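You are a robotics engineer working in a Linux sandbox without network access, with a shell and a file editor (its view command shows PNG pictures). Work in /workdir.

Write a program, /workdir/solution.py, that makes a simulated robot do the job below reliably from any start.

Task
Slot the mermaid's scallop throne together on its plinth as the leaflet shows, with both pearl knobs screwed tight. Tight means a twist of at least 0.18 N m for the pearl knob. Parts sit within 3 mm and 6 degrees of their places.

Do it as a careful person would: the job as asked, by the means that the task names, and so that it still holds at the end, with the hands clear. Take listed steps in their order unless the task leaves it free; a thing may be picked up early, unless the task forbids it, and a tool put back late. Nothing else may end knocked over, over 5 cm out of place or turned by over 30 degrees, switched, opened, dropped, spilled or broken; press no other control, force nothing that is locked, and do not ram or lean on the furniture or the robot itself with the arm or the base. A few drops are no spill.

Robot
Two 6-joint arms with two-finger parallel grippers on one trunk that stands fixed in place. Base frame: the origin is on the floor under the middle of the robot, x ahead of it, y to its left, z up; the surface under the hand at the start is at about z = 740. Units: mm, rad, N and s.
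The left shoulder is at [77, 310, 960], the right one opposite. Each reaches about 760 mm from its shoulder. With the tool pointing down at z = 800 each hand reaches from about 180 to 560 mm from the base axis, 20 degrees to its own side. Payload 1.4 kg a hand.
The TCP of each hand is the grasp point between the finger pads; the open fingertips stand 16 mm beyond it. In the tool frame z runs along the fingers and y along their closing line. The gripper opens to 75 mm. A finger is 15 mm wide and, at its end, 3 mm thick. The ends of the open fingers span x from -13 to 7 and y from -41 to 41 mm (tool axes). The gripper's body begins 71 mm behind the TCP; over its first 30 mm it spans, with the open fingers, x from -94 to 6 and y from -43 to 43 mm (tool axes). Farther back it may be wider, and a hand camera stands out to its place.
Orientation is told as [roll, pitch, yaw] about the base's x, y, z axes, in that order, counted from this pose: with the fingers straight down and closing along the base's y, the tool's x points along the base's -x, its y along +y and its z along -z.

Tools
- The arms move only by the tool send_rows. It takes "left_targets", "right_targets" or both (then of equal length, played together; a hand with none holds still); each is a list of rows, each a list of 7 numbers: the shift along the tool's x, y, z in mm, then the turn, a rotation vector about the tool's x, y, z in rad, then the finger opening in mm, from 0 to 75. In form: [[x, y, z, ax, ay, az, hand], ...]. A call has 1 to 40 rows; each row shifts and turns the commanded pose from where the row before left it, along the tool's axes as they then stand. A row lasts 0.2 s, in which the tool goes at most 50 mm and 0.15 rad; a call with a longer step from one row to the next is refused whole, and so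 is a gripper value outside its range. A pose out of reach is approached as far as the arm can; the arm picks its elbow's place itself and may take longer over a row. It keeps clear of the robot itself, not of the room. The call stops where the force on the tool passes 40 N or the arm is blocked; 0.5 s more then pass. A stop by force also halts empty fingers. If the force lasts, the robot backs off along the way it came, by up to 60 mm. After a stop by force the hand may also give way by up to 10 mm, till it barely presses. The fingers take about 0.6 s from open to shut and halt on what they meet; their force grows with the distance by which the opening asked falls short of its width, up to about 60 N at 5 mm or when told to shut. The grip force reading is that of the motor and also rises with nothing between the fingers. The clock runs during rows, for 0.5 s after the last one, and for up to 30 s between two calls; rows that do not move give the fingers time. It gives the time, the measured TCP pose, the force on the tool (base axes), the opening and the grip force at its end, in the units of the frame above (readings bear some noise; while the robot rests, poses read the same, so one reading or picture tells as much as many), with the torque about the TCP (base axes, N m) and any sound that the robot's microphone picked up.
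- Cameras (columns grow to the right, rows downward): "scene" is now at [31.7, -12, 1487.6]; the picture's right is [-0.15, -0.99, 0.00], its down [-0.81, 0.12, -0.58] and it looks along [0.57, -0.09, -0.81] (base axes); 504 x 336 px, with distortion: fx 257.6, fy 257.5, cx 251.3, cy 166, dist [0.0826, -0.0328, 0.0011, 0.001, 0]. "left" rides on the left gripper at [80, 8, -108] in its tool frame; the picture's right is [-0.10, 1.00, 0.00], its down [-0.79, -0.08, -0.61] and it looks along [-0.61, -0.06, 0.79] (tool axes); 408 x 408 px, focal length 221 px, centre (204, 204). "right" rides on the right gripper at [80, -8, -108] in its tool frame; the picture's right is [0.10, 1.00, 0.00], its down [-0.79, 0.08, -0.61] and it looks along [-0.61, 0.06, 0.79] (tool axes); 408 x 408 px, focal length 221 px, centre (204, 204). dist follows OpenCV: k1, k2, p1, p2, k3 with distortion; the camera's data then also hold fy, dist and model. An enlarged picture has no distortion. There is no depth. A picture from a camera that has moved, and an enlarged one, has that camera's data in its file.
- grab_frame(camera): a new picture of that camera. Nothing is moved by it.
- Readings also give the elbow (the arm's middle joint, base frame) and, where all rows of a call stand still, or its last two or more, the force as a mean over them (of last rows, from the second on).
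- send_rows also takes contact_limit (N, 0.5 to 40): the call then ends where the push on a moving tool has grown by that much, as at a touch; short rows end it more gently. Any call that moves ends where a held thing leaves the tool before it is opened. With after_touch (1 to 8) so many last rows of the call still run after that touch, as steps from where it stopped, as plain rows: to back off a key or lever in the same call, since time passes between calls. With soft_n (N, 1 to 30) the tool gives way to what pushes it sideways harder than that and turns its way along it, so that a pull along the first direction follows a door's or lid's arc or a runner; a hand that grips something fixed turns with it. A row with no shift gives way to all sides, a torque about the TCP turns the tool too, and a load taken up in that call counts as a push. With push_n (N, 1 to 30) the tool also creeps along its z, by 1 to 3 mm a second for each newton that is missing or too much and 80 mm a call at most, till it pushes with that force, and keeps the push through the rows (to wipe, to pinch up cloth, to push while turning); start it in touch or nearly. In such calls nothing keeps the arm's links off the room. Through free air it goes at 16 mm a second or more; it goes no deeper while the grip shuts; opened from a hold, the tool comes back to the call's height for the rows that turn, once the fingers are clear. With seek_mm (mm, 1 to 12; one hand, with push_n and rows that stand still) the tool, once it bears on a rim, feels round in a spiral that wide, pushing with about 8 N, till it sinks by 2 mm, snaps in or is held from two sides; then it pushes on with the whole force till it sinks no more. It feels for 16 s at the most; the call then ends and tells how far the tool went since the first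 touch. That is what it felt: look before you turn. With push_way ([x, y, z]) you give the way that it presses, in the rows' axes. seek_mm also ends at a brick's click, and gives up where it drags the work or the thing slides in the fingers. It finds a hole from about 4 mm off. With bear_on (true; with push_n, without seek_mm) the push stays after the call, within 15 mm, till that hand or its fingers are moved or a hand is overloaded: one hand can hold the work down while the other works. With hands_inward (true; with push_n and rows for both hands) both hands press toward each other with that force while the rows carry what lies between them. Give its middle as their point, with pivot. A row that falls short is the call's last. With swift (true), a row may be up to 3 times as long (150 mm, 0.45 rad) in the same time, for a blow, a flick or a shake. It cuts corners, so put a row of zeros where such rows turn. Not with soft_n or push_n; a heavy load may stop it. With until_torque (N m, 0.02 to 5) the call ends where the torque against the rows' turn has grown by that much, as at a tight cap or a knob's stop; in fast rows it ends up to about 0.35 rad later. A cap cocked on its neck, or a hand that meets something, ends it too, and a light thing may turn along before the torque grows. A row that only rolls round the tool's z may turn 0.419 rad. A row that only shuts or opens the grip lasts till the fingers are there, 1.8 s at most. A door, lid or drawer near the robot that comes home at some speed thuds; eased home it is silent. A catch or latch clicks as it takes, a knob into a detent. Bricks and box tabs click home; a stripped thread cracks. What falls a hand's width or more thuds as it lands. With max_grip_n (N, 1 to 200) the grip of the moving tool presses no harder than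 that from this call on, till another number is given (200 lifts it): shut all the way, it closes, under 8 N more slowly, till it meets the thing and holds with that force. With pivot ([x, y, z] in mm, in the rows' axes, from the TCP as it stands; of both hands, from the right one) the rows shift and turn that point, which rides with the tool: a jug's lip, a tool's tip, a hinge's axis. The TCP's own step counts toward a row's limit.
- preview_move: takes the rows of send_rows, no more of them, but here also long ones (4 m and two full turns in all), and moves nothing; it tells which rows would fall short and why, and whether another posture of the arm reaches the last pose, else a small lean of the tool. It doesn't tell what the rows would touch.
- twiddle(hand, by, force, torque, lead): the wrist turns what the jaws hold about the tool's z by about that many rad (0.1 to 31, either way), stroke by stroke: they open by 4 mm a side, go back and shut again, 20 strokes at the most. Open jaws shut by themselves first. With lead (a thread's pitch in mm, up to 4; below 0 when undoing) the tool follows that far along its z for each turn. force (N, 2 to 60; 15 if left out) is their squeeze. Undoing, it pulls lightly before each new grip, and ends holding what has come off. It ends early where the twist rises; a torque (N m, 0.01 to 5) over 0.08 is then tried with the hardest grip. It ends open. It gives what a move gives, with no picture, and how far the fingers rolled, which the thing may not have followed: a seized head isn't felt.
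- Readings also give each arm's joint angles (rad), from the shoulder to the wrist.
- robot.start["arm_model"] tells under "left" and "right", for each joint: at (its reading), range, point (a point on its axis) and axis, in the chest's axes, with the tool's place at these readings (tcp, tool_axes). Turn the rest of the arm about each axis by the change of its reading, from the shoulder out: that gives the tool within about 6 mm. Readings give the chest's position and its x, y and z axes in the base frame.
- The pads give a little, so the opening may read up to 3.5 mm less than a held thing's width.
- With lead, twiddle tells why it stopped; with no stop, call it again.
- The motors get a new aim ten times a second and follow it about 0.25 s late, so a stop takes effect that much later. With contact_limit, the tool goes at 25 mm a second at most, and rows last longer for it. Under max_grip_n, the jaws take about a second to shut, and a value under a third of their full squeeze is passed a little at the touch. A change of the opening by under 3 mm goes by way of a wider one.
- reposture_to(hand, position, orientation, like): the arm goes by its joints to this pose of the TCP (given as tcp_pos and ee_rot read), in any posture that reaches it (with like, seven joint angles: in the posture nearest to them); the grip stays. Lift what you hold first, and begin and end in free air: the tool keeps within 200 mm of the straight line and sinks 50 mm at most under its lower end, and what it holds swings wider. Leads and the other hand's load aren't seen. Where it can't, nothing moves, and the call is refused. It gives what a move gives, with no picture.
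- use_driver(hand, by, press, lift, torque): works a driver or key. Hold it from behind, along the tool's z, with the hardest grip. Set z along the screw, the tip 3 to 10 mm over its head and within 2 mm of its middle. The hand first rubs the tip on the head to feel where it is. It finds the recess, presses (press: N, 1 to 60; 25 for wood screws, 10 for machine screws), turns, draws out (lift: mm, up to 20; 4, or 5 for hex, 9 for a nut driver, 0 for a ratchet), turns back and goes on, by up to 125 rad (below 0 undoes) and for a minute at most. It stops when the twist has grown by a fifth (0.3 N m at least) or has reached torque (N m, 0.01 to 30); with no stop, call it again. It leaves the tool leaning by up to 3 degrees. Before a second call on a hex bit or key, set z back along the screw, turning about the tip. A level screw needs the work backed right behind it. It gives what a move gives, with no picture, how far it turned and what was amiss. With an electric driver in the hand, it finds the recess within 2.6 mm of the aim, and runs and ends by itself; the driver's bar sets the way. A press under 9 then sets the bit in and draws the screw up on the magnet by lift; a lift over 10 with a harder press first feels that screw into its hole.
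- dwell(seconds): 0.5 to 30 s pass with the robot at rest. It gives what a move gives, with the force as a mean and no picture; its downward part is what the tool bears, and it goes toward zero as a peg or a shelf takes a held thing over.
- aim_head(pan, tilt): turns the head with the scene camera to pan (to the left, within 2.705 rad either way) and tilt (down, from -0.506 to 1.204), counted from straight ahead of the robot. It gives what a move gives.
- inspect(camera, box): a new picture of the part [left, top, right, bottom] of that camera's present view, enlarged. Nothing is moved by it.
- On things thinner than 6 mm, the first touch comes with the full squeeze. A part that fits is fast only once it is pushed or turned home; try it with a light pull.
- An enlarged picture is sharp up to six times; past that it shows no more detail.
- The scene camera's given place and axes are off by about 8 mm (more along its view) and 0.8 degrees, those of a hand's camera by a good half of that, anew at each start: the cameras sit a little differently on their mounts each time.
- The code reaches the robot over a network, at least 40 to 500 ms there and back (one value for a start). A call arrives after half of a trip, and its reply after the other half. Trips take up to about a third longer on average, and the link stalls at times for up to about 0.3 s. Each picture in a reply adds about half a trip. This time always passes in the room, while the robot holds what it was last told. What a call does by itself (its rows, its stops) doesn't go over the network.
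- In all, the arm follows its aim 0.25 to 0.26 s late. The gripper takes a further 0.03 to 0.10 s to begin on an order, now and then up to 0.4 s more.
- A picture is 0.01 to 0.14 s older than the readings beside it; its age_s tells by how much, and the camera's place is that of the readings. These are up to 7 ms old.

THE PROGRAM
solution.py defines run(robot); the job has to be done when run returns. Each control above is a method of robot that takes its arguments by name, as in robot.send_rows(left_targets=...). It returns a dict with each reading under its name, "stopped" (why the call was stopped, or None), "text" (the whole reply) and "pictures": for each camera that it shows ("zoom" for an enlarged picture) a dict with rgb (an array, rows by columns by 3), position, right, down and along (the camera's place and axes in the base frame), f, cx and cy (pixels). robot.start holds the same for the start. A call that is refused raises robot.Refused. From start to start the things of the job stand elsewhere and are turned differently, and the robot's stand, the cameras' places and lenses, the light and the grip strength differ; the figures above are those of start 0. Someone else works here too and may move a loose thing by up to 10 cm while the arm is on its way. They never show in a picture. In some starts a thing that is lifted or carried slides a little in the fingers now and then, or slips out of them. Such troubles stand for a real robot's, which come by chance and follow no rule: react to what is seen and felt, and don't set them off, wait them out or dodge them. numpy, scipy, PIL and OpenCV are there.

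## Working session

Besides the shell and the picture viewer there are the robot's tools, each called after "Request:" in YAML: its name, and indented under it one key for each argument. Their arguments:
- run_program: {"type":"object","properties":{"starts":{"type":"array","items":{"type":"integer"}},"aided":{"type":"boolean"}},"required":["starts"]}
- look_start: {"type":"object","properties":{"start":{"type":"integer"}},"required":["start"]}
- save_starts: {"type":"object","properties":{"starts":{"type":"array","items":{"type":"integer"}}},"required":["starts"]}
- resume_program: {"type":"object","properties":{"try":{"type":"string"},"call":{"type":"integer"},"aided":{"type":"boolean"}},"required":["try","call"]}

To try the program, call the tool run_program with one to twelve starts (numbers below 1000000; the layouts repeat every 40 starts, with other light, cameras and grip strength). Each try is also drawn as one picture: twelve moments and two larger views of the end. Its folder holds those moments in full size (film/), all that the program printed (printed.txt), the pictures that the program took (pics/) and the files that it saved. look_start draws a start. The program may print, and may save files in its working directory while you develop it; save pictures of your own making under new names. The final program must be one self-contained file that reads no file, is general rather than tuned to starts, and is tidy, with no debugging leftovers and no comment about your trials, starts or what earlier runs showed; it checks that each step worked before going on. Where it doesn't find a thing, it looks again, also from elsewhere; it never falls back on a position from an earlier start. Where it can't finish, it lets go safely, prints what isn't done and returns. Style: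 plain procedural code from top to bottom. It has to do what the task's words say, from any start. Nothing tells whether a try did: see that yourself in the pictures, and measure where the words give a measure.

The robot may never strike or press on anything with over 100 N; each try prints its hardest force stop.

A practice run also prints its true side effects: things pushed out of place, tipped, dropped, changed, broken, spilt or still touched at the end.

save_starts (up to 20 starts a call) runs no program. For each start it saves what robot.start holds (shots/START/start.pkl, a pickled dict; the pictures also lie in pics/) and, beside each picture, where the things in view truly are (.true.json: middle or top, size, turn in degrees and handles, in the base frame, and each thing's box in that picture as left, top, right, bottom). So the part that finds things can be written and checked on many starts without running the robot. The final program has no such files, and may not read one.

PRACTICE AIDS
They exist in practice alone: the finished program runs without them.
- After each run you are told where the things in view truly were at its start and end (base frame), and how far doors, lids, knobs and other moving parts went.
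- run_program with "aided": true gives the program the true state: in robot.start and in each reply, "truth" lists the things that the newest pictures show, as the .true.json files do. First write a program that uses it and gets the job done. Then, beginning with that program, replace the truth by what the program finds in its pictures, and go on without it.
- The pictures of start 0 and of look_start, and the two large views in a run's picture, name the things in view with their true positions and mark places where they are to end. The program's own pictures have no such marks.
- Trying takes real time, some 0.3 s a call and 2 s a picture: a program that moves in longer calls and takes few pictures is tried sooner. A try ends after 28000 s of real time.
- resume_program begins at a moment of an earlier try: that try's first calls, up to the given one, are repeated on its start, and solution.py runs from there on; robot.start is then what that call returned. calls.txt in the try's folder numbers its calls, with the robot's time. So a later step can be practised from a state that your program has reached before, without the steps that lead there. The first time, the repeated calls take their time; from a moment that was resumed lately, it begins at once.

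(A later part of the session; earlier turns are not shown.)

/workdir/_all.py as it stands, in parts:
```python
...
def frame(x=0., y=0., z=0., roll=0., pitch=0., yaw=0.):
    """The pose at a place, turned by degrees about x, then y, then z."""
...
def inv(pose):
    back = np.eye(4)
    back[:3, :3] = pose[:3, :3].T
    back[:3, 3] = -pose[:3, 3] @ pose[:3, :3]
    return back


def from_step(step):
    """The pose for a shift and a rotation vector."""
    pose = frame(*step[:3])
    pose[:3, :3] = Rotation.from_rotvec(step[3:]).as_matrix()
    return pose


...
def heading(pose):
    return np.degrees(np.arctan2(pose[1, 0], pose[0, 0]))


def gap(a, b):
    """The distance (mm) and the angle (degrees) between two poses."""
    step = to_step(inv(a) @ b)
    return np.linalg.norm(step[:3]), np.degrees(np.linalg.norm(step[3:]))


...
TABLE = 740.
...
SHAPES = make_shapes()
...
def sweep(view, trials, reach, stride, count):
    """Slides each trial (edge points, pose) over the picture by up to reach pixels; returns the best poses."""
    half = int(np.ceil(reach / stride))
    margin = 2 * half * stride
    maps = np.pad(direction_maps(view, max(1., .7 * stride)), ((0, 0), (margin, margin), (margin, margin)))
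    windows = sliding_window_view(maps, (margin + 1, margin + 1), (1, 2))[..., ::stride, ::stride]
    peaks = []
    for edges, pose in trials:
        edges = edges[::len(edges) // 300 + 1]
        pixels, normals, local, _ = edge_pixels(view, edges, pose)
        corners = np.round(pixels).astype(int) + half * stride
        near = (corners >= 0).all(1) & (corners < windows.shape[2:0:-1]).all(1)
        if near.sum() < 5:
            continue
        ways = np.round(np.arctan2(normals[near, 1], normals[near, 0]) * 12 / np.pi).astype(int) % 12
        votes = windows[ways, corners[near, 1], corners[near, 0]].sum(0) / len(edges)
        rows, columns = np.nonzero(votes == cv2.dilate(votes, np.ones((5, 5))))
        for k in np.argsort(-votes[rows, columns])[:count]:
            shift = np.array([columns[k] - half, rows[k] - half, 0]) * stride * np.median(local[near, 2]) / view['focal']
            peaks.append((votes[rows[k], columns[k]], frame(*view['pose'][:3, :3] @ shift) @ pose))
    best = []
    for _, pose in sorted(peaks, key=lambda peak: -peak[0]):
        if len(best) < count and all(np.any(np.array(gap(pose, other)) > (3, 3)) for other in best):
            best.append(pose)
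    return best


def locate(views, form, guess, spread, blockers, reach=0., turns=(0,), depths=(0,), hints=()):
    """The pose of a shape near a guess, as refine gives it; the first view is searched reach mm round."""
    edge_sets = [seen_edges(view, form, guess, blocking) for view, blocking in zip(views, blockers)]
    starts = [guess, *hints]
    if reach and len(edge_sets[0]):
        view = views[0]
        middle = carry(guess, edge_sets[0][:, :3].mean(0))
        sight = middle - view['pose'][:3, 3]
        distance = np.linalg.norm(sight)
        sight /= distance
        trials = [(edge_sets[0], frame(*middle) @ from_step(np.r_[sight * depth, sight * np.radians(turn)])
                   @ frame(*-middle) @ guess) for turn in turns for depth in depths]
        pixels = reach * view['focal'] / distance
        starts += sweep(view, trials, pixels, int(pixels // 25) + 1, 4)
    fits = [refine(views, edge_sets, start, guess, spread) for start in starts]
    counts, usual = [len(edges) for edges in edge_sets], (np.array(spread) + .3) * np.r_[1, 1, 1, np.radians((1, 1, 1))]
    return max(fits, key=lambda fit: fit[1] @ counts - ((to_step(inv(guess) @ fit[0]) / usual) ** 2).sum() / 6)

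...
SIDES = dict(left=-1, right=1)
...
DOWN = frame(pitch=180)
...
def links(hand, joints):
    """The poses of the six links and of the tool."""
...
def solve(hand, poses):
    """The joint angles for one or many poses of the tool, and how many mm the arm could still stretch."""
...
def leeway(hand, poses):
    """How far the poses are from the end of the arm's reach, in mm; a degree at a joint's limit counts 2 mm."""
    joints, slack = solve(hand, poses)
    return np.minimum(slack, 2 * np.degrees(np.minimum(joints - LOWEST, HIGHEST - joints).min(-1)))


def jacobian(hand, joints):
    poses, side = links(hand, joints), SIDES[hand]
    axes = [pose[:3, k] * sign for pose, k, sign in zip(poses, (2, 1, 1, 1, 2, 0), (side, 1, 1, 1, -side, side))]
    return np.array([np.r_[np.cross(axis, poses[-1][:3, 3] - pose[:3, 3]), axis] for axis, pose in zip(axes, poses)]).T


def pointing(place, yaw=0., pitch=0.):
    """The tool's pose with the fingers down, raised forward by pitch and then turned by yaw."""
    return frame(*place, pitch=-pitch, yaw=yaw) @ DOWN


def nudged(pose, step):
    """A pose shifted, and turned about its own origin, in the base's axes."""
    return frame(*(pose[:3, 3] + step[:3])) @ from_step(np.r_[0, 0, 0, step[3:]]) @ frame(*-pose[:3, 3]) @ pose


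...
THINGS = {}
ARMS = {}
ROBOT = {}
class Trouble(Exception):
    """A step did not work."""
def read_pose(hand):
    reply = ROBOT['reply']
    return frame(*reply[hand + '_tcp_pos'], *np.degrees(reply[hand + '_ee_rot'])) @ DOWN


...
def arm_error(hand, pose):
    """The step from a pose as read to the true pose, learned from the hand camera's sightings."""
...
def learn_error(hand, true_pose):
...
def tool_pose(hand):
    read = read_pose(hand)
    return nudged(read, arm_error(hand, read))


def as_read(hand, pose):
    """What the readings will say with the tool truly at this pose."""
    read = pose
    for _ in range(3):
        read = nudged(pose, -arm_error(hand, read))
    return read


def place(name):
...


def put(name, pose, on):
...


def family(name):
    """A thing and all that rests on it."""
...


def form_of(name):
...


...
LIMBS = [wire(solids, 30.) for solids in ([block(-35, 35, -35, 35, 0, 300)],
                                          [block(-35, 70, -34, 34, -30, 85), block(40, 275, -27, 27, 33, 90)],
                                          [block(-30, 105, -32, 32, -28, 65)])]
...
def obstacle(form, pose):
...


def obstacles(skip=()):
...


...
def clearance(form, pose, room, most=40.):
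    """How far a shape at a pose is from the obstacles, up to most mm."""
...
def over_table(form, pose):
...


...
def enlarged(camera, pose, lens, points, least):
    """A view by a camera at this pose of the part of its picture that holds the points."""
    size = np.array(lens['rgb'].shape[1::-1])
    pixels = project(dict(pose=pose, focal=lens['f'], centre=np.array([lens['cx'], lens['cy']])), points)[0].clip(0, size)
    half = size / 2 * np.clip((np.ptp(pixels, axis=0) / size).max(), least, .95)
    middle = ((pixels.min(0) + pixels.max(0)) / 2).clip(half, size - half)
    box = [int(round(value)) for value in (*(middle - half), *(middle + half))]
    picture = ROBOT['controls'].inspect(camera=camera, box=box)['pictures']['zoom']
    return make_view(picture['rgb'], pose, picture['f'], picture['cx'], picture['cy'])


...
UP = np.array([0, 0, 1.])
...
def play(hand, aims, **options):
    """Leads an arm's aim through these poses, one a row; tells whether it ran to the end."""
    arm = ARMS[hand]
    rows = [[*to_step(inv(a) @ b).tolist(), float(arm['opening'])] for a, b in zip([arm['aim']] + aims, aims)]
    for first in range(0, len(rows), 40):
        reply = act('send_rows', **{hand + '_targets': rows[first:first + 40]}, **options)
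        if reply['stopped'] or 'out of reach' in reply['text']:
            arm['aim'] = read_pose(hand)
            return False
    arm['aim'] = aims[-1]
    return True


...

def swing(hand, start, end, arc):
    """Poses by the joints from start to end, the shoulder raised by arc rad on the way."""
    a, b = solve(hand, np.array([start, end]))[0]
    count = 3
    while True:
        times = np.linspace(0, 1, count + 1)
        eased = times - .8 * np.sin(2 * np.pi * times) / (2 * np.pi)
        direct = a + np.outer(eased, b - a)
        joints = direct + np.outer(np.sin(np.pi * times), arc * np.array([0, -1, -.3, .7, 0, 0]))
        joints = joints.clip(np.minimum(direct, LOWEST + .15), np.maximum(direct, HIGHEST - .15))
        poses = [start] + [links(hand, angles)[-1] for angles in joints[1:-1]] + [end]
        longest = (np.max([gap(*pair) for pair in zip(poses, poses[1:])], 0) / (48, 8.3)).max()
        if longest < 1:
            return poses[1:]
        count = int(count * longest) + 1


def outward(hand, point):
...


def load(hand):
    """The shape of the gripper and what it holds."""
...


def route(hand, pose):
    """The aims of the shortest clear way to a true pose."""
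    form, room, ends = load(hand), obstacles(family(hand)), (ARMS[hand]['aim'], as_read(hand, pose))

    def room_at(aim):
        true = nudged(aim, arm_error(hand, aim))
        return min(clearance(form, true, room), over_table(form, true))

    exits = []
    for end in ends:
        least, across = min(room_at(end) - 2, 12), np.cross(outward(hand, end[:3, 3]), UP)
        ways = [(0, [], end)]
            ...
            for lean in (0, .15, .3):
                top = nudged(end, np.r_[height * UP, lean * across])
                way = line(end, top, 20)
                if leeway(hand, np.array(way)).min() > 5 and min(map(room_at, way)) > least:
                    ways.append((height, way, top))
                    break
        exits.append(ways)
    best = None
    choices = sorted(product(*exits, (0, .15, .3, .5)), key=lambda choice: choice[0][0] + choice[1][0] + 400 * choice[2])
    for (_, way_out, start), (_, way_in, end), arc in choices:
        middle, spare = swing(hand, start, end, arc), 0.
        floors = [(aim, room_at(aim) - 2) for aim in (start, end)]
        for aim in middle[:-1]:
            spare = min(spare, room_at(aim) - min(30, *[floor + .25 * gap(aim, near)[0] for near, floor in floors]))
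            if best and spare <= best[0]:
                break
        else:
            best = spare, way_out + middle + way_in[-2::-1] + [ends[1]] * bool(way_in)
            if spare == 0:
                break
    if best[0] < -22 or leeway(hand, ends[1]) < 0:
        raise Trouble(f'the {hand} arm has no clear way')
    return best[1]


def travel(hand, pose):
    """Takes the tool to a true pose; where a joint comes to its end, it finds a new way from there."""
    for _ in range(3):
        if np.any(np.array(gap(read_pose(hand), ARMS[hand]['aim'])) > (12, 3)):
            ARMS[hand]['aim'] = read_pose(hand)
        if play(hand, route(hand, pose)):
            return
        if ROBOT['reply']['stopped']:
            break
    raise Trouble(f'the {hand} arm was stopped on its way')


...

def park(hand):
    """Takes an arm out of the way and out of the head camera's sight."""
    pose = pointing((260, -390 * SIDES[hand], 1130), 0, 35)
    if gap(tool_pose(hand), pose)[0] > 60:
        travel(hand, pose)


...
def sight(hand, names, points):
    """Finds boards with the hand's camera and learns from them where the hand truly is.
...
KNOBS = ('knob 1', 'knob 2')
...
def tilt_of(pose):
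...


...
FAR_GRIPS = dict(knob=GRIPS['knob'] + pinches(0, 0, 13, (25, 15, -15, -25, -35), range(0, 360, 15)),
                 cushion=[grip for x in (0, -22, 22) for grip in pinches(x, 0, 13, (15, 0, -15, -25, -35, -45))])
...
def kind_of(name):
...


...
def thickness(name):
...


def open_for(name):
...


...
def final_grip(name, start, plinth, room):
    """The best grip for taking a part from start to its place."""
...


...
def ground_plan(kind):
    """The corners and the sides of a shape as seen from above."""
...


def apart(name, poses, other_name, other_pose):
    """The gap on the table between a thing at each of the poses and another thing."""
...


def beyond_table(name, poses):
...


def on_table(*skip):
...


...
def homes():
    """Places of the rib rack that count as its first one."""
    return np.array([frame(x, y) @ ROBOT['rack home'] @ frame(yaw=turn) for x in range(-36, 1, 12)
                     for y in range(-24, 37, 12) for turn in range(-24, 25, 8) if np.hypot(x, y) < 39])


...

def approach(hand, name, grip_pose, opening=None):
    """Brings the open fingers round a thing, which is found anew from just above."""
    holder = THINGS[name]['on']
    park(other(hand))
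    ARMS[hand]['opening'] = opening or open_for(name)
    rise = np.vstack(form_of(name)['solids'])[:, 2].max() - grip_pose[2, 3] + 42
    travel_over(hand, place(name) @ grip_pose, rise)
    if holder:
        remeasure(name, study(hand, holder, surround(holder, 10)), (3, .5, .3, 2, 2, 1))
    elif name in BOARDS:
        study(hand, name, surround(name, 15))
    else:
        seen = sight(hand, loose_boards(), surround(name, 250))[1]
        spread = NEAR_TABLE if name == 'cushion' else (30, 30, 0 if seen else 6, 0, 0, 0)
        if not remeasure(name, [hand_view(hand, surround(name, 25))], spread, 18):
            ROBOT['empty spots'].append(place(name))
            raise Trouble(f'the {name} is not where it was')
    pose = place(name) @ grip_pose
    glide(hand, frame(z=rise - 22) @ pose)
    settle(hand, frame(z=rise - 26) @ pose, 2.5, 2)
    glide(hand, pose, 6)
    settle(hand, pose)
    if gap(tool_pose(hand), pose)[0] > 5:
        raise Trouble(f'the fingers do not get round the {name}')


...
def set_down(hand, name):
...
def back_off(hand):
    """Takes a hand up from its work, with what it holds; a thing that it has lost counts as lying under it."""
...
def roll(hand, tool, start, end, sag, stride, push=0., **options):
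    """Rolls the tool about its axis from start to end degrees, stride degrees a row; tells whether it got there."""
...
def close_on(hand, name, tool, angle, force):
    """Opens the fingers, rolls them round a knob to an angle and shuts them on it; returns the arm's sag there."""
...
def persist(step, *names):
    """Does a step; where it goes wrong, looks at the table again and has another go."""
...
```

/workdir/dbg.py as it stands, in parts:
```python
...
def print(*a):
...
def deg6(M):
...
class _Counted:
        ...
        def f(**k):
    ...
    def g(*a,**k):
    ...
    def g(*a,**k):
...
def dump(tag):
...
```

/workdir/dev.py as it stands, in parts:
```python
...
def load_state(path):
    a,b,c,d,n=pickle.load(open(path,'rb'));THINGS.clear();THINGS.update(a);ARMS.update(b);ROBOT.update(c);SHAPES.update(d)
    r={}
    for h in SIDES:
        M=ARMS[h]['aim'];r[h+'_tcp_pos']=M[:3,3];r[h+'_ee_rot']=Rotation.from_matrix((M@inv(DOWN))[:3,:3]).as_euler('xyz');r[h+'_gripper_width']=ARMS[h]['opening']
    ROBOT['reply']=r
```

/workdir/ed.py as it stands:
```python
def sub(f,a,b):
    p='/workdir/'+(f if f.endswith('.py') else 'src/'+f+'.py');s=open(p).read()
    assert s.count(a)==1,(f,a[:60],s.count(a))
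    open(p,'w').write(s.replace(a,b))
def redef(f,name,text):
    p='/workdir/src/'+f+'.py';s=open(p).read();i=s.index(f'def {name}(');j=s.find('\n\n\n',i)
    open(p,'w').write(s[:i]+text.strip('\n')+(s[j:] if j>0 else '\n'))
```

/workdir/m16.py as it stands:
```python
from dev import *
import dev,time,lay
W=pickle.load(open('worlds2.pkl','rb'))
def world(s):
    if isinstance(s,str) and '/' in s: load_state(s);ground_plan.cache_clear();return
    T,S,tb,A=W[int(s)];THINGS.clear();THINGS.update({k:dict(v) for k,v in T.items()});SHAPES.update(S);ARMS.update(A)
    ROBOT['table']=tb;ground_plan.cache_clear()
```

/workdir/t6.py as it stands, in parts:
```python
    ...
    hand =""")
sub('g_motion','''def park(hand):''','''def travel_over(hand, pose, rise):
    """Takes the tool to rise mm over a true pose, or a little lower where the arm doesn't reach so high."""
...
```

View /workdir/runs/036_start57/film.png

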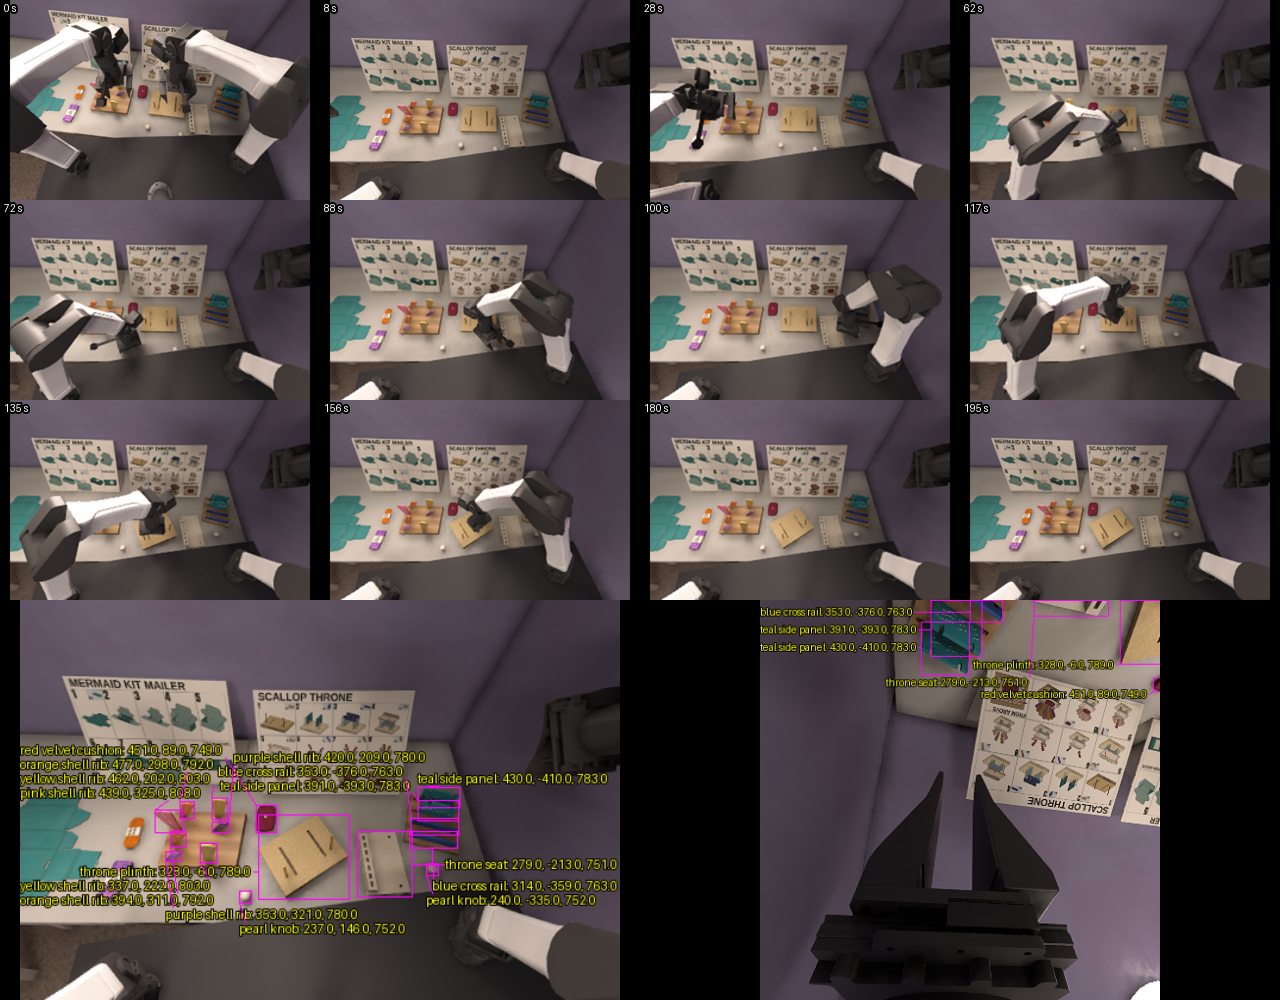

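```bash
cd /workdir && cat > e40.py <<'EOF'
from ed import *
sub('g_motion','''def swing(hand, start, end, arc):
    """Poses by the joints from start to end, the shoulder raised by arc rad on the way."""''','''def swing(hand, start, end, up, inward):
    """Poses by the joints from start to end; on the way the shoulder turns up and inward by so many rad."""''')
sub('g_motion','''arc * np.array([0, -1, -.3, .7, 0, 0]))''','''(inward, -up, -.3 * up, .7 * up, 0, 0))''')
sub('g_motion','''    choices = sorted(product(*exits, (0, .15, .3, .5)), key=lambda choice: choice[0][0] + choice[1][0] + 400 * choice[2])
    for (_, way_out, start), (_, way_in, end), arc in choices:
        middle, spare = swing(hand, start, end, arc), 0.''','''    choices = sorted(product(*exits, (0, .15, .3, .5), (0, .2, .4)),
                     key=lambda choice: choice[0][0] + choice[1][0] + 400 * choice[2] + 700 * choice[3])
    for (_, way_out, start), (_, way_in, end), *arc in choices:
        middle, spare = swing(hand, start, end, *arc), 0.''')
EOF
python3 e40.py; cat > t20.py <<'EOF'
from m25 import *
import time
for st,name in (('runs/036_start57/state_02.pkl','panel 1'),('runs/036_start42/state_22.pkl','cushion')):
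    load_state(st);ground_plan.cache_clear()
    opt=final_grip(name,place(name),place('plinth'),obstacles([name]));_,hand,g,t=opt
    ARMS[hand]['opening']=open_for(name)
    rise=np.vstack(form_of(name)['solids'])[:,2].max()-g[2,3]+42
    pose=frame(z=rise)@place(name)@g
    print(hand,deg6(pose),deg6(tool_pose(hand)),solve(hand,as_read(hand,pose)),solve(hand,ARMS[hand]['aim']))
    t=time.time()
    try:
        m=route(hand,pose);print(len(m),[round(clearance(load(hand),nudged(a,arm_error(hand,a)),obstacles())) for a in m])
    except Trouble as e: print(e)
    print(time.time()-t)
EOF
python3 t20.py | head; cat m25.py | head -20; cat lay.py | head -40; grep -n "STEP\|Trouble\|PLAN\|DRAG\|dragged" runs/036_start48/log.txt | tail -32
```

```text
right [ 390.98 -399.44  860.    -97.38  151.38    0.  ] [ 260. -390. 1130.    0.  145.    0.] (array([-0.16,  0.38,  1.85,  0.89,  1.54, -1.3 ]), np.float64(158.88027615691936)) (array([-0.58, -0.39,  1.55,  1.43,  1.23, -0.48]), np.float64(107.20903263288835))
16 [40, 40, 40, 40, 40, 40, 38, 39, 40, 40, 40, 40, 40, 36, 27, 16]
1.0577545166015625
right [ 402.29 -181.67  797.2    -9.49 -164.75   -1.25] [ 465.42  -24.9   985.91 -111.97  103.91   34.71] (array([0.22, 0.86, 1.43, 1.13, 1.45, 0.35]), np.float64(88.25449292576747)) (array([ 0.46,  0.67,  0.93,  1.31,  0.98, -1.07]), np.float64(30.323709897210506))
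the right arm has no clear way
3.8059208393096924
from dev import *
import json,sys,dev
def pic(f):
    p=json.load(open(f));p['rgb']=np.array(Image.open(f[:-4]+'png').convert('RGB'));return p
def at_state(run,state,hand):
    load_state(f'runs/{run}/state_{state}.pkl')
    side=SIDES[hand];nominal=frame(79.6,-7.9*side,-107.9,-37.75,0,90-5.6*side)
    want=ARMS[hand]['aim']@nominal
    fs=glob.glob(f'runs/{run}/pics/*zoom.json')
    f=min(fs,key=lambda f:np.linalg.norm(np.array(json.load(open(f))['position'])-want[:3,3]))
    p=pic(f);M=pose_of(p)@inv(nominal);r=ROBOT['reply'];r[hand+'_tcp_pos']=M[:3,3];r[hand+'_ee_rot']=Rotation.from_matrix((M@inv(DOWN))[:3,:3]).as_euler('xyz')
    return make_view(p['rgb'],tool_pose(hand)@ARMS[hand]['mount'],p['f'],p['cx'],p['cy'])
if __name__=='__main__':
  ims=[]
  for run,state in (('031_start0','trouble691'),('031_start2','trouble720')):
    view=at_state(run,state,'left');name='rib rack';anchor=place(name);form=whole(name);hiding=[blockers(family(name))]
    for search in [(14, (-3, 0, 3), (-6, 0, 6)), (50, (-8, -4, 0, 4, 8), (-25, -12, 0, 12, 25))]:
        pose=locate([view],form,anchor,FREE,hiding,*search)[0]
        pose,sh,sp=locate([view],form,pose,FREE,hiding)
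        print(run,sh,sp,deg6(inv(anchor)@pose))
from kin import *
import json
def layout(s):
    D={}
    for c in ('scene','right','left'):
        for t in json.load(open(f'/workdir/shots/{s}/pics/000_{c}.true.json'))['things']:
            L=D.setdefault(t['name'].split()[0] if 'rib' in t['name'] else t['name'].split()[-1],[])
            if not any(u['centre']==t['centre'] for u in L): L.append(t)
    P=lambda t,o=(0,0,0):T(rz(np.radians(t['yaw'])),(*t['centre'][:2],740))@T(p=o)
    return dict(plinth=P(D['plinth'][0]),ribs=P(D['pink'][0],(75,-21,0)),seat=P(D['seat'][0]),cushion=P(D['cushion'][0]),rack=P(min(D['panel'],key=lambda t:t['centre'][0]),(0,-21,0)),knobs=[P(t) for t in D['knob']])
HEAD=dict(p=(0,93.2),y=(23.9,84.6),o=(35.7,64.1),u=(32.9,39.9))
154:STEP 4 fit rail 1
197:STEP 5 fit rail 2
235:STEP 6 fit seat
270:STEP 7 fit knob 1
309:STEP 8 run_down knob 1
330:STEP 9 fit knob 2
357:STEP 10 run_down knob 2
376:STEP 11 tighten knob 2
428:STEP 12 tighten knob 1
480:STEP 13 tighten knob 2
492:STEP 14 check_seat
498:STEP 15 fit purple 1
536:STEP 16 fit purple 2
575:STEP 17 fit orange 1
614:STEP 18 fit orange 2
653:STEP 19 fit yellow 1
692:STEP 20 fit yellow 2
767:STEP 21 fit pink 1
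768:DRAG [1402s #786] rib rack from [417.6  75.2] -130 to [475.7  52.7] -146
776:   dragged [1450s #803] [466.8  57.1] -145 o82
777:Trouble: no hand can fit the pink 1
783:DRAG [1462s #811] rib rack from [466.8  57.2] -145 to [472.4  59.1] -138
792:Trouble: the fingers do not get round the pink 1
806:DRAG [1516s #832] rib rack from [466.2  56.3] -145 to [472.8  59.6] -138
828:   dragged [1560s #850] [469.4  60.8] -143 o85
829:Trouble: no hand can fit the pink 1
839:Trouble: no hand can fit the pink 1
849:Trouble: no hand can fit the pink 1
850:TROUBLE [1597s #866] Trouble('the attempts are used up')
853:    ROBOT['step']=k;print('STEP',k,STEPS[k][0].__name__,*STEPS[k][1:]);persist(*STEPS[k]);ROBOT['step']=k+1;dump(f'{k+1:02d}')
856:    raise Trouble('the attempts are used up')
857:<run_path>.Trouble: the attempts are used up
```

```bash
cd /workdir && cat > e41.py <<'EOF'
from ed import *
sub('g_motion','''def route(hand, pose):
    """The aims of the shortest clear way to a true pose."""
    form, room, ends = load(hand), obstacles(family(hand)), (ARMS[hand]['aim'], as_read(hand, pose))
''','''def route(hand, *ends):
    """The aims of the shortest clear way between two aims, and by how many mm it falls short of the room wanted."""
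    form, room = load(hand), obstacles(family(hand))
''')
sub('g_motion','''    if best[0] < -22 or leeway(hand, ends[1]) < 0:
        raise Trouble(f'the {hand} arm has no clear way')
    return best[1]
''','''    return best


def parking(hand):
    """A pose out of the way and out of the head camera's sight."""
    return pointing((260, -390 * SIDES[hand], 1130), 0, 35)


def clear_way(hand, pose):
    """The aims that lead to a true pose, if need be by way of the parking pose."""
    start, end, aside = ARMS[hand]['aim'], as_read(hand, pose), as_read(hand, parking(hand))
    spare, aims = route(hand, start, end)
    if spare < -12 and min(gap(aside, start)[0], gap(aside, end)[0]) > 60:
        (first, way_out), (second, way_back) = route(hand, start, aside), route(hand, aside, end)
        if min(first, second) > spare + 3:
            spare, aims = min(first, second), way_out + way_back
    if spare < -22 or leeway(hand, end) < 0:
        raise Trouble(f'the {hand} arm has no clear way')
    return aims
''')
sub('g_motion','play(hand, route(hand, pose))','play(hand, clear_way(hand, pose))')
redef('g_motion','park','''
def park(hand):
    if gap(tool_pose(hand), parking(hand))[0] > 60:
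        travel(hand, parking(hand))
''')
sub('g_motion','''"""The aims of the shortest clear way between two aims, and by how many mm it falls short of the room wanted."""''','''"""The shortest clear way between two aims: the room that it lacks (mm, as a negative number), and its aims."""''')
EOF
python3 e41.py; sed -i 's/m=route(hand,pose)/m=clear_way(hand,pose)/' t20.py; python3 t20.py | cut -c1-250| head; cat > t21.py <<'EOF'
from m16 import *
for s in range(20):
    world(s);w=place('wall')
    front=[e for e in ROBOT['table'] if e[0]<-.9]
    print(s,'wall',w[:2,3].round(),round(heading(w)),' '.join(f"{n[:5]}({place(n)[0,3]:.0f},{place(n)[1,3]:.0f},{heading(place(n)):.0f})" for n in THINGS if THINGS[n]['on'] is None and not n.startswith(('wall','clutter'))))
EOF
python3 t21.py | head -30
```

```text
right [ 390.98 -399.44  860.    -97.38  151.38    0.  ] [ 260. -390. 1130.    0.  145.    0.] (array([-0.16,  0.38,  1.85,  0.89,  1.54, -1.3 ]), np.float64(158.88027615691936)) (array([-0.58, -0.39,  1.55,  1.43,  1.23, -0.48]), np.float64(107.20903
16 [40, 40, 40, 40, 40, 40, 38, 39, 40, 40, 40, 40, 40, 36, 27, 16]
0.9384229183197021
right [ 402.29 -181.67  797.2    -9.49 -164.75   -1.25] [ 465.42  -24.9   985.91 -111.97  103.91   34.71] (array([0.22, 0.86, 1.43, 1.13, 1.45, 0.35]), np.float64(88.25449292576747)) (array([ 0.46,  0.67,  0.93,  1.31,  0.98, -1.07]), np.float64(30.3
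39 [15, 21, 32, 40, 40, 40, 40, 40, 40, 40, 40, 40, 40, 40, 40, 40, 40, 40, 40, 40, 40, 40, 40, 40, 40, 40, 40, 40, 40, 40, 40, 40, 40, 40, 22, 11, 10, 11, 10]
6.050676107406616
0 wall [ -72. -468.] -99 plint(502,-110,-102) seat(421,-257,-26) rib r(540,196,-99) plate(417,-422,-110) cushi(586,31,-5) knob (314,-147,0) knob (416,36,0) leafl(625,-140,167) leafl(691,-86,173)
1 wall [ -71. -458.] -99 plint(482,-117,-104) seat(442,-275,-9) rib r(517,210,-99) plate(432,-415,-88) cushi(561,45,-11) knob (405,21,0) knob (333,-16,0) leafl(669,-84,173) leafl(626,-96,171)
2 wall [ -86. -519.] -99 plint(526,-189,-95) seat(507,-355,-9) rib r(588,128,-99) plate(452,-494,-111) cushi(630,-37,-9) knob (418,58,0) knob (434,-52,0) leafl(662,-56,175)
3 wall [ -77. -460.] -99 plint(396,-88,-99) seat(367,-261,-5) rib r(450,208,-106) plate(372,-409,-91) cushi(488,46,-7) knob (580,110,0) knob (224,-138,0) leafl(577,-98,170) leafl(554,-90,171)
4 wall [ -72. -473.] -99 plint(494,-127,-84) seat(458,-292,-9) rib r(532,192,-99) plate(423,-436,-88) cushi(578,26,-5) knob (411,27,0) knob (445,60,0) leafl(618,-156,166) leafl(662,-112,170)
5 wall [ -70. -475.] -98 plint(506,-132,-106) seat(474,-293,-8) rib r(545,192,-98) plate(415,-434,-116) cushi(592,26,-4) knob (439,29,0) knob (359,6,0) leafl(661,-100,171) leafl(708,-69,174)
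6 wall [ -85. -496.] -100 plint(436,-142,-114) seat(402,-317,-10) rib r(486,165,-100) plate(357,-461,-104) cushi(528,-2,-6) knob (288,-55,0) knob (337,70,0) leafl(586,-108,170) leafl(630,-102,171)
7 wall [ -70. -450.] -99 plint(451,-92,-107) seat(431,-265,-9) rib r(507,219,-99) plate(368,-411,-108) cushi(552,53,-6) knob (368,132,0) knob (338,8,0) leafl(655,-83,173) leafl(584,-138,167)
8 wall [-100. -595.] -100 plint(457,-237,-84) seat(419,-405,-8) rib r(499,64,-117) plate(382,-544,-98) cushi(544,-102,-7) knob (297,-337,0) knob (351,-129,0) leafl(630,-106,170) leafl(664,-95,172)
9 wall [ -71. -433.] -99 plint(483,-78,-99) seat(428,-256,-13) rib r(523,229,-99) plate(504,-413,-110) cushi(529,75,-40) knob (323,-162,0) knob (324,55,0) leafl(661,-97,172) leafl(629,-89,172)
10 wall [ -72. -460.] -99 plint(393,-94,-89) seat(355,-260,0) plate(426,-414,-109) rib r(440,220,-99) cushi(484,54,-6) knob (305,78,0) knob (251,4,0) leafl(569,-97,170) leafl(549,-81,172)
11 wall [ -68. -458.] -98 plint(471,-94,-99) seat(434,-271,-9) plate(430,-420,-101) rib r(508,214,-99) cushi(568,50,-176) knob (318,-170,0) knob (346,47,0) leafl(614,-73,173)
12 wall [ -72. -448.] -99 plint(469,-82,-102) seat(412,-230,-12) plate(480,-404,-99) rib r(516,218,-99) cushi(568,58,-27) knob (308,-28,0) knob (318,45,0) leafl(620,-99,171)
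13 wall [ -66. -444.] -98 plint(481,-80,-102) seat(451,-243,-23) plate(522,-429,-91) rib r(531,226,-99) cushi(347,29,-112) knob (361,155,0) knob (432,88,0) leafl(640,-101,171)
14 wall [ -83. -483.] -100 plint(510,-157,-101) seat(467,-314,-9) plate(405,-459,-109) rib r(547,169,-99) cushi(620,7,-17) knob (427,62,0) knob (362,-39,0) leafl(649,-155,167)
15 wall [ -81. -491.] -99 plint(478,-150,-101) seat(470,-312,-4) plate(452,-464,-105) rib r(550,161,-104) cushi(590,-0,-6) knob (446,30,0) knob (379,-33,0) leafl(665,-100,171)
16 wall [ -75. -456.] -99 plint(394,-88,-101) seat(337,-239,-19) plate(316,-389,-96) rib r(450,218,-100) cushi(455,69,-36) knob (307,125,0) knob (284,44,0) leafl(529,-151,164) leafl(582,-97,171)
17 wall [ -67. -424.] -99 plint(368,-47,-99) seat(279,-207,-3) plate(370,-378,-114) rib r(408,261,-99) cushi(452,94,-6) knob (195,-102,0) knob (240,66,0) leafl(524,-96,170) leafl(508,-66,173)
18 wall [ -80. -566.] -98 plint(438,-197,-94) seat(378,-351,-5) plate(438,-525,-105) rib r(478,111,-98) cushi(526,-54,-5) knob (272,-267,0) knob (313,-38,0) leafl(597,-120,169) leafl(636,-84,172)
19 wall [ -83. -473.] -100 plint(496,-139,-114) seat(457,-305,-25) plate(463,-455,-97) rib r(545,178,-100) cushi(588,11,-6) knob (383,15,0) knob (379,91,0) leafl(657,-91,172)
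```

```bash
cd /workdir && cat > ksim.py <<'EOF'
"""kinematic simulator: real planning and routes, stubbed vision and contact. usage: ksim.py seed..."""
from m16 import *
import dev,sys,time,traceback,copy
G=dev.__dict__
S={}
def true_of(hand,read):
    j=solve(hand,read)[0];return nudged(read,jacobian(hand,j)@S['off'][hand]+S['shift'])
def reply(text='',stopped=None):
    r=dict(time_s=S['t'],text=text,stopped=stopped)
    for h in SIDES:
        M=S['read'][h];r[h+'_tcp_pos']=M[:3,3];r[h+'_ee_rot']=Rotation.from_matrix((M@inv(DOWN))[:3,:3]).as_euler('xyz');r[h+'_gripper_width']=S['w'][h]
    return r
def note(*a): S['notes'].append(f"[{S['step']}] "+' '.join(str(x) for x in a))
class Fake:
    def send_rows(s,left_targets=None,right_targets=None,**k):
        h='left' if left_targets else 'right';rows=left_targets or right_targets
        S['read'][h]=S.get('cmd',{}).get(h,S['read'][h])
        if S['travel']: room=obstacles(family(h));form=load(h);worst=(99,)
        for row in rows:
            assert np.linalg.norm(row[:3])<=50*(3 if k.get('swift') else 1) and np.linalg.norm(row[3:6])<=(.45 if k.get('swift') else .15 if np.linalg.norm(row[3:5])>1e-3 else .419),('row',row)
            M=S['read'][h]@from_step(np.array(row[:6]));S['t']+=.2
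            if leeway(h,M)<0:
                note('short',sys._getframe(3).f_code.co_name,h,round(float(leeway(h,M))),S['subject'])
                if leeway(h,M)<-3: return reply('out of reach')
            S['read'][h]=M;S['w'][h]=max(row[6],thickness(S['subject'])-1) if row[6]==0 else row[6]
            if S['travel']:
                T=true_of(h,M);c=min(clearance(form,T,room,10.),over_table(form,T))
                L=links(h,solve(h,M)[0]+S['off'][h])
                l=min(clearance(f,p,room[1:],10.) for f,p in zip(LIMBS,L[1:]))
                if min(c,l)<worst[0]: worst=min(c,l),'limb' if l<c else 'hand',T,L
        if S['travel'] and worst[0]<1:
            what=[n for n in THINGS if n not in family(h) and (clearance(form,worst[2],[obstacle(form_of(n),place(n))],10.) if worst[1]=='hand' else min(clearance(f,p,[obstacle(form_of(n),place(n))],10.) for f,p in zip(LIMBS,worst[3][1:])))<1]
            note('near',h,worst[1],round(worst[0],1),what)
        S['t']+=.7
        return reply()
def wrap_(name,f):
    old=G[name];G[name]=lambda *a,**k:f(old,*a,**k)
def _travel(old,h,p):
    S['travel']=True
    try: old(h,p)
    finally: S['travel']=False
wrap_('travel',_travel)
def _sight(h,names,pts): learn_error(h,true_of(h,read_pose(h)));return None,True
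def _approach(old,h,n,*a,**k):
    S['subject']=n
    if S['rng'].random()<S['push'] and kind_of(n) in FAR_GRIPS and THINGS[n]['on'] is None:
        for _ in range(50):
            a_=S['rng'].uniform(0,6.28);p=frame(*S['rng'].uniform(30,100)*np.array([np.cos(a_),np.sin(a_)]))@place(n)@frame(yaw=S['rng'].uniform(-30,30))
            if beyond_table(n,p)<-10 and p[0,3]>200 and min(apart(n,p,o,place(o)) for o in on_table(n))>10:
                put(n,p,None);S['push']/=3;raise Trouble(f'(pushed {n} to {p[:2,3].round()})')
    return old(h,n,*a,**k)
wrap_('approach',_approach)
def _find_board(n):
    if S['dragged']:
        r=S['rng'];put(n,frame(*r.normal(0,4,2))@place(n)@frame(yaw=r.normal(0,5 if n=='plinth' else 2.5)),None);S['dragged']=False
        for o in on_table(n):
            if apart(n,place(n),o,place(o))<-3 and o!='wall': note('overlap',n,o,round(float(apart(n,place(n),o,place(o)))))
def _drag(old,n,*a,**k):
    S['dragged']=True;S['drags']+=1;return old(n,*a,**k)
wrap_('drag',_drag)
def _look():
    for h in SIDES: back_off(h)
    for h in SIDES:
        for n in family(h)[1:]:
            if THINGS[n].get('spot') is not None: set_down(h,n)
def _print(*a):
    if str(a[0]).startswith('Trouble'):
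        e=sys.exc_info()[1];note(*a, '' if isinstance(e,Trouble) else traceback.format_exc())
def _final(old,n,*a):
    r=old(n,*a)
    if sys._getframe(2).f_code.co_name=='fit' and r and r[0]<8: note('merit',n,round(r[0]),r[1],round(float(tilt_of(r[2]))))
    return r
wrap_('final_grip',_final)
G.update(sight=_sight,spot=lambda *a:None,remeasure=lambda *a,**k:True,in_hand=lambda *a:np.ones(1),hand_view=lambda *a:None,head_view=lambda *a:None,
         find_board=_find_board,pressing=lambda h,aim,f,p:aim,look_again=_look,print=_print)
def _twist(h,n,tool,half):
    sag=close_on(h,n,tool,-half,200);roll(h,tool,-half,half,sag,8);return True
def _thread(h,n,goal,sag):
    roll(h,frame(z=6)@place('plinth')@goal@inv(THINGS[n]['pose']),0,THINGS[n]['stroke'],sag,8,3);return True
G.update(twist_home=_twist,start_thread=_thread)
def make(seed):
    r=S['rng']=np.random.default_rng(seed)
    world(r.integers(20));anchor=place('rib rack')[:2,3];world(seed%20)
    for k in list(SHAPES):
        if k.startswith(('wall','leaflet','clutter')) and k not in THINGS: del SHAPES[k]
    d=(anchor-place('rib rack')[:2,3]+r.normal(0,10,2))*(seed>=20)
    for n in on_table(): THINGS[n]['pose']=frame(*d)@THINGS[n]['pose']
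    tb=ROBOT['table'].copy();tb[:,2]-=tb[:,:2]@d;ROBOT['table']=tb
    for n in KNOBS:
        while place(n)[0,3]<195 or min(apart(n,place(n),o,place(o)) for o in on_table(n))<5 or beyond_table(n,place(n))>-5:
            put(n,frame(r.uniform(200,480),r.uniform(-340,150),TABLE),None)
    S.update(off={h:r.normal(0,.028,6)*(.7,.7,.7,1,1,1) for h in SIDES},shift=np.r_[r.normal(0,5,3),0,0,0],t=0,notes=[],travel=False,subject='panel 1',step=0,dragged=False,drags=0,push=.3,
             read={h:parking(h) for h in SIDES},w={h:75 for h in SIDES})
    ROBOT.update({'controls':Fake(),'reply':reply(),'rack home':place('rib rack'),'empty spots':[]})
    for h,n in (('right','plinth'),('left','rib rack')):
        ARMS[h]=dict(aim=parking(h),opening=75,sightings=[]);m=place(n)[:3,3];w=outward(h,m)
        S['read'][h]=pointing(m-90*w+200*UP,np.degrees(np.arctan2(w[1],w[0])),20);ROBOT['reply']=reply();_sight(h,0,0)
        S['read'][h]=parking(h);ROBOT['reply']=reply()
def save(tag): pickle.dump((THINGS,ARMS,{k:v for k,v in ROBOT.items() if k!='controls'},{k:v for k,v in SHAPES.items() if k.startswith(('clutter','wall','leaflet'))},S),open(f'/workdir/ks/{tag}.pkl','wb'))
def restore(tag):
    a,b,c,d,s=pickle.load(open(f'/workdir/ks/{tag}.pkl','rb'));THINGS.clear();THINGS.update(a);ARMS.update(b);ROBOT.update(c,controls=Fake());SHAPES.update(d);S.update(s);ground_plan.cache_clear()
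def go(seed,first=0):
    t=time.time()
    if first: restore(f'{seed}_{first}');S['notes']=[]
    else: make(seed)
    res='OK'
    for k,st in list(enumerate(dev.STEPS))[first:]:
        S['step']=k;save(f'{seed}_{k}')
        try: persist(*st)
        except Trouble: res=f'FAILED at {k} {st[0].__name__} {st[1:]}';break
    away=gap(ROBOT['rack home'],place('rib rack'))
    if res=='OK' and (away[0]>47 or away[1]>29): res=f'RACK {np.round(away)}'
    p=place('plinth');out=[]
    for n in S['notes']:
        if n not in out: out.append(n)
    sys.stdout.write(f"== {seed} {res} plinth {p[:2,3].round()} {round(heading(p))} drags {S['drags']} sim {round(S['t'])} real {round(time.time()-t)}\n"+''.join('     '+n+'\n' for n in out));sys.stdout.flush()
if __name__=='__main__':
    os.makedirs('/workdir/ks',exist_ok=True)
    for a in sys.argv[1:]: go(*map(int,a.split(':')))
EOF
(timeout 550 python3 ksim.py 8 > k1.txt 2>&1 & timeout 550 python3 ksim.py 17 > k2.txt 2>&1; wait); cat k1.txt k2.txt | cut -c1-200 | head -80
```

```text
== 8 OK plinth [ 356. -218.] -72 drags 7 sim 1046 real 109
     [21] merit pink 1 4 right 40
     [22] Trouble: (pushed cushion to [ 533. -153.]) 
== 17 OK plinth [315.  -8.] -75 drags 3 sim 990 real 101
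     [0] Trouble: (pushed knob 2 to [266.  49.]) 
```

```bash
cd /workdir && (nohup python3 ksim.py 0 2 4 6 10 12 14 16 18 20 22 24 26 28 30 32 34 36 38 > k1.txt 2>&1 &) ; (nohup python3 ksim.py 1 3 5 7 9 11 13 15 19 21 23 25 27 29 31 33 35 37 39 > k2.txt 2>&1 &); grep -n "remeasure knob\|Trouble\|in_hand knob" runs/036_start46/log.txt | cut -c1-170 | head -50; cat t19.py | head -40
```

```text
15:    remeasure knob 1 True share [42] sd  [ 0.8 -0.6 -0.   0.   0.   0. ] o1
22:Trouble: the knob 1 has slipped out of the fingers
30:    remeasure knob 1 False share [35] sd  [0. 0. 0. 0. 0. 0.] o2
33:Trouble: the knob 1 is not where it was
47:    remeasure knob 2 True share [56] sd  [-1.1 -1.6 -0.  -0.  -0.  -0. ] o3
286:Trouble: no hand can fit the knob 1
293:    remeasure knob 1 True share [49] sd  [-0.4 -0.1  0.   0.  -0.  -0. ] o36
296:Trouble: the fingers do not get round the knob 1
303:    remeasure knob 1 True share [49] sd  [-0.3 -0.   0.   0.  -0.  -0. ] o37
314:    remeasure knob 1 False share [39] sd  [0. 0. 0. 0. 0. 0.] o38
317:Trouble: the knob 1 is not where it was
339:    remeasure knob 1 False share [38] sd  [0. 0. 0. 0. 0. 0.] o40
342:Trouble: the knob 1 is not where it was
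364:    remeasure knob 1 False share [10] sd  [0. 0. 0. 0. 0. 0.] o42
367:Trouble: the knob 1 is not where it was
368:TROUBLE [792s #377] Trouble('the attempts are used up')
374:    raise Trouble('the attempts are used up')
375:<run_path>.Trouble: the attempts are used up
from m25 import *
import re
old={};exec(open('src_036/h_sight.py').read().split('def sight(')[1].join(['def sight_old(','']).split('\n\n\n')[0],dev.__dict__)
def zooms(run):
    fs=sorted(glob.glob(f'runs/{run}/pics/*zoom.json'),key=lambda f:int(re.search(r'(\d+)_zoom',f)[1]))
    cs=[int(l.split()[0]) for l in open(f'runs/{run}/calls.txt') if l[0].isdigit() and 'inspect' in l]
    return dict(zip(cs,fs))
def pose_hand(pk,hand=None):
    best=None
    for h in SIDES:
        side=SIDES[h];M=pose_of(pk)@inv(frame(79.6,-7.9*side,-107.9,-37.75,0,90-5.6*side))
        if h==hand: break
    r=ROBOT['reply'];r[hand+'_tcp_pos']=M[:3,3];r[hand+'_ee_rot']=Rotation.from_matrix((M@inv(DOWN))[:3,:3]).as_euler('xyz')
    dev.hand_view=lambda *a:make_view(pk['rgb'],tool_pose(hand)@ARMS[hand]['mount'],pk['f'],pk['cx'],pk['cy'])
import copy
_r=dev.refine;LAST=[0]
def rr(*a,**k):
    LAST[0]=_r(*a,**k);return LAST[0]
dev.refine=rr
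def both(hand,names,tag):
    keep=copy.deepcopy(ARMS[hand]);out=[]
    E=lambda:(lambda e:np.r_[e[:3],np.degrees(e[3:])])(arm_error(hand,read_pose(hand)))
    e0=E();print(tag,'prior',e0.round(1),end='')
    for f in (dev.sight_old,sight):
        ARMS[hand].update(copy.deepcopy(keep));ok=f(hand,names,None)[1];print('\n    ',str(ok)[0],round(LAST[0][1][0]*100),LAST[0][2].round(1),(E()-e0).round(1),end='')
    print();ARMS[hand].update(keep)
if __name__=='__main__':
    run='036_start46';Z=zooms(run)
    for st,c in (('setup',15),('trouble23',33)):
        load_state(f'runs/{run}/state_{st}.pkl');ARMS['right']['opening']=48;ROBOT['reply']['right_gripper_width']=48
        if st!='setup': put('knob 1',flat(place('knob 1')),None)
        pose_hand(pic(Z[c]),'right');both('right',loose_boards(),f'{run} {c}')
    run='036_start42';Z=zooms(run)
    load_state(f'runs/{run}/state_trouble323.pkl');held=THINGS['seat']['pose']
    for c in (251,264,270,371):
        load_state(f'runs/{run}/state_06.pkl');THINGS['seat'].update(on='right',pose=held);ROBOT['reply']['right_gripper_width']=22
        pose_hand(pic(Z[c]),'right');both('right',['plinth'],f'{run} {c}')
```

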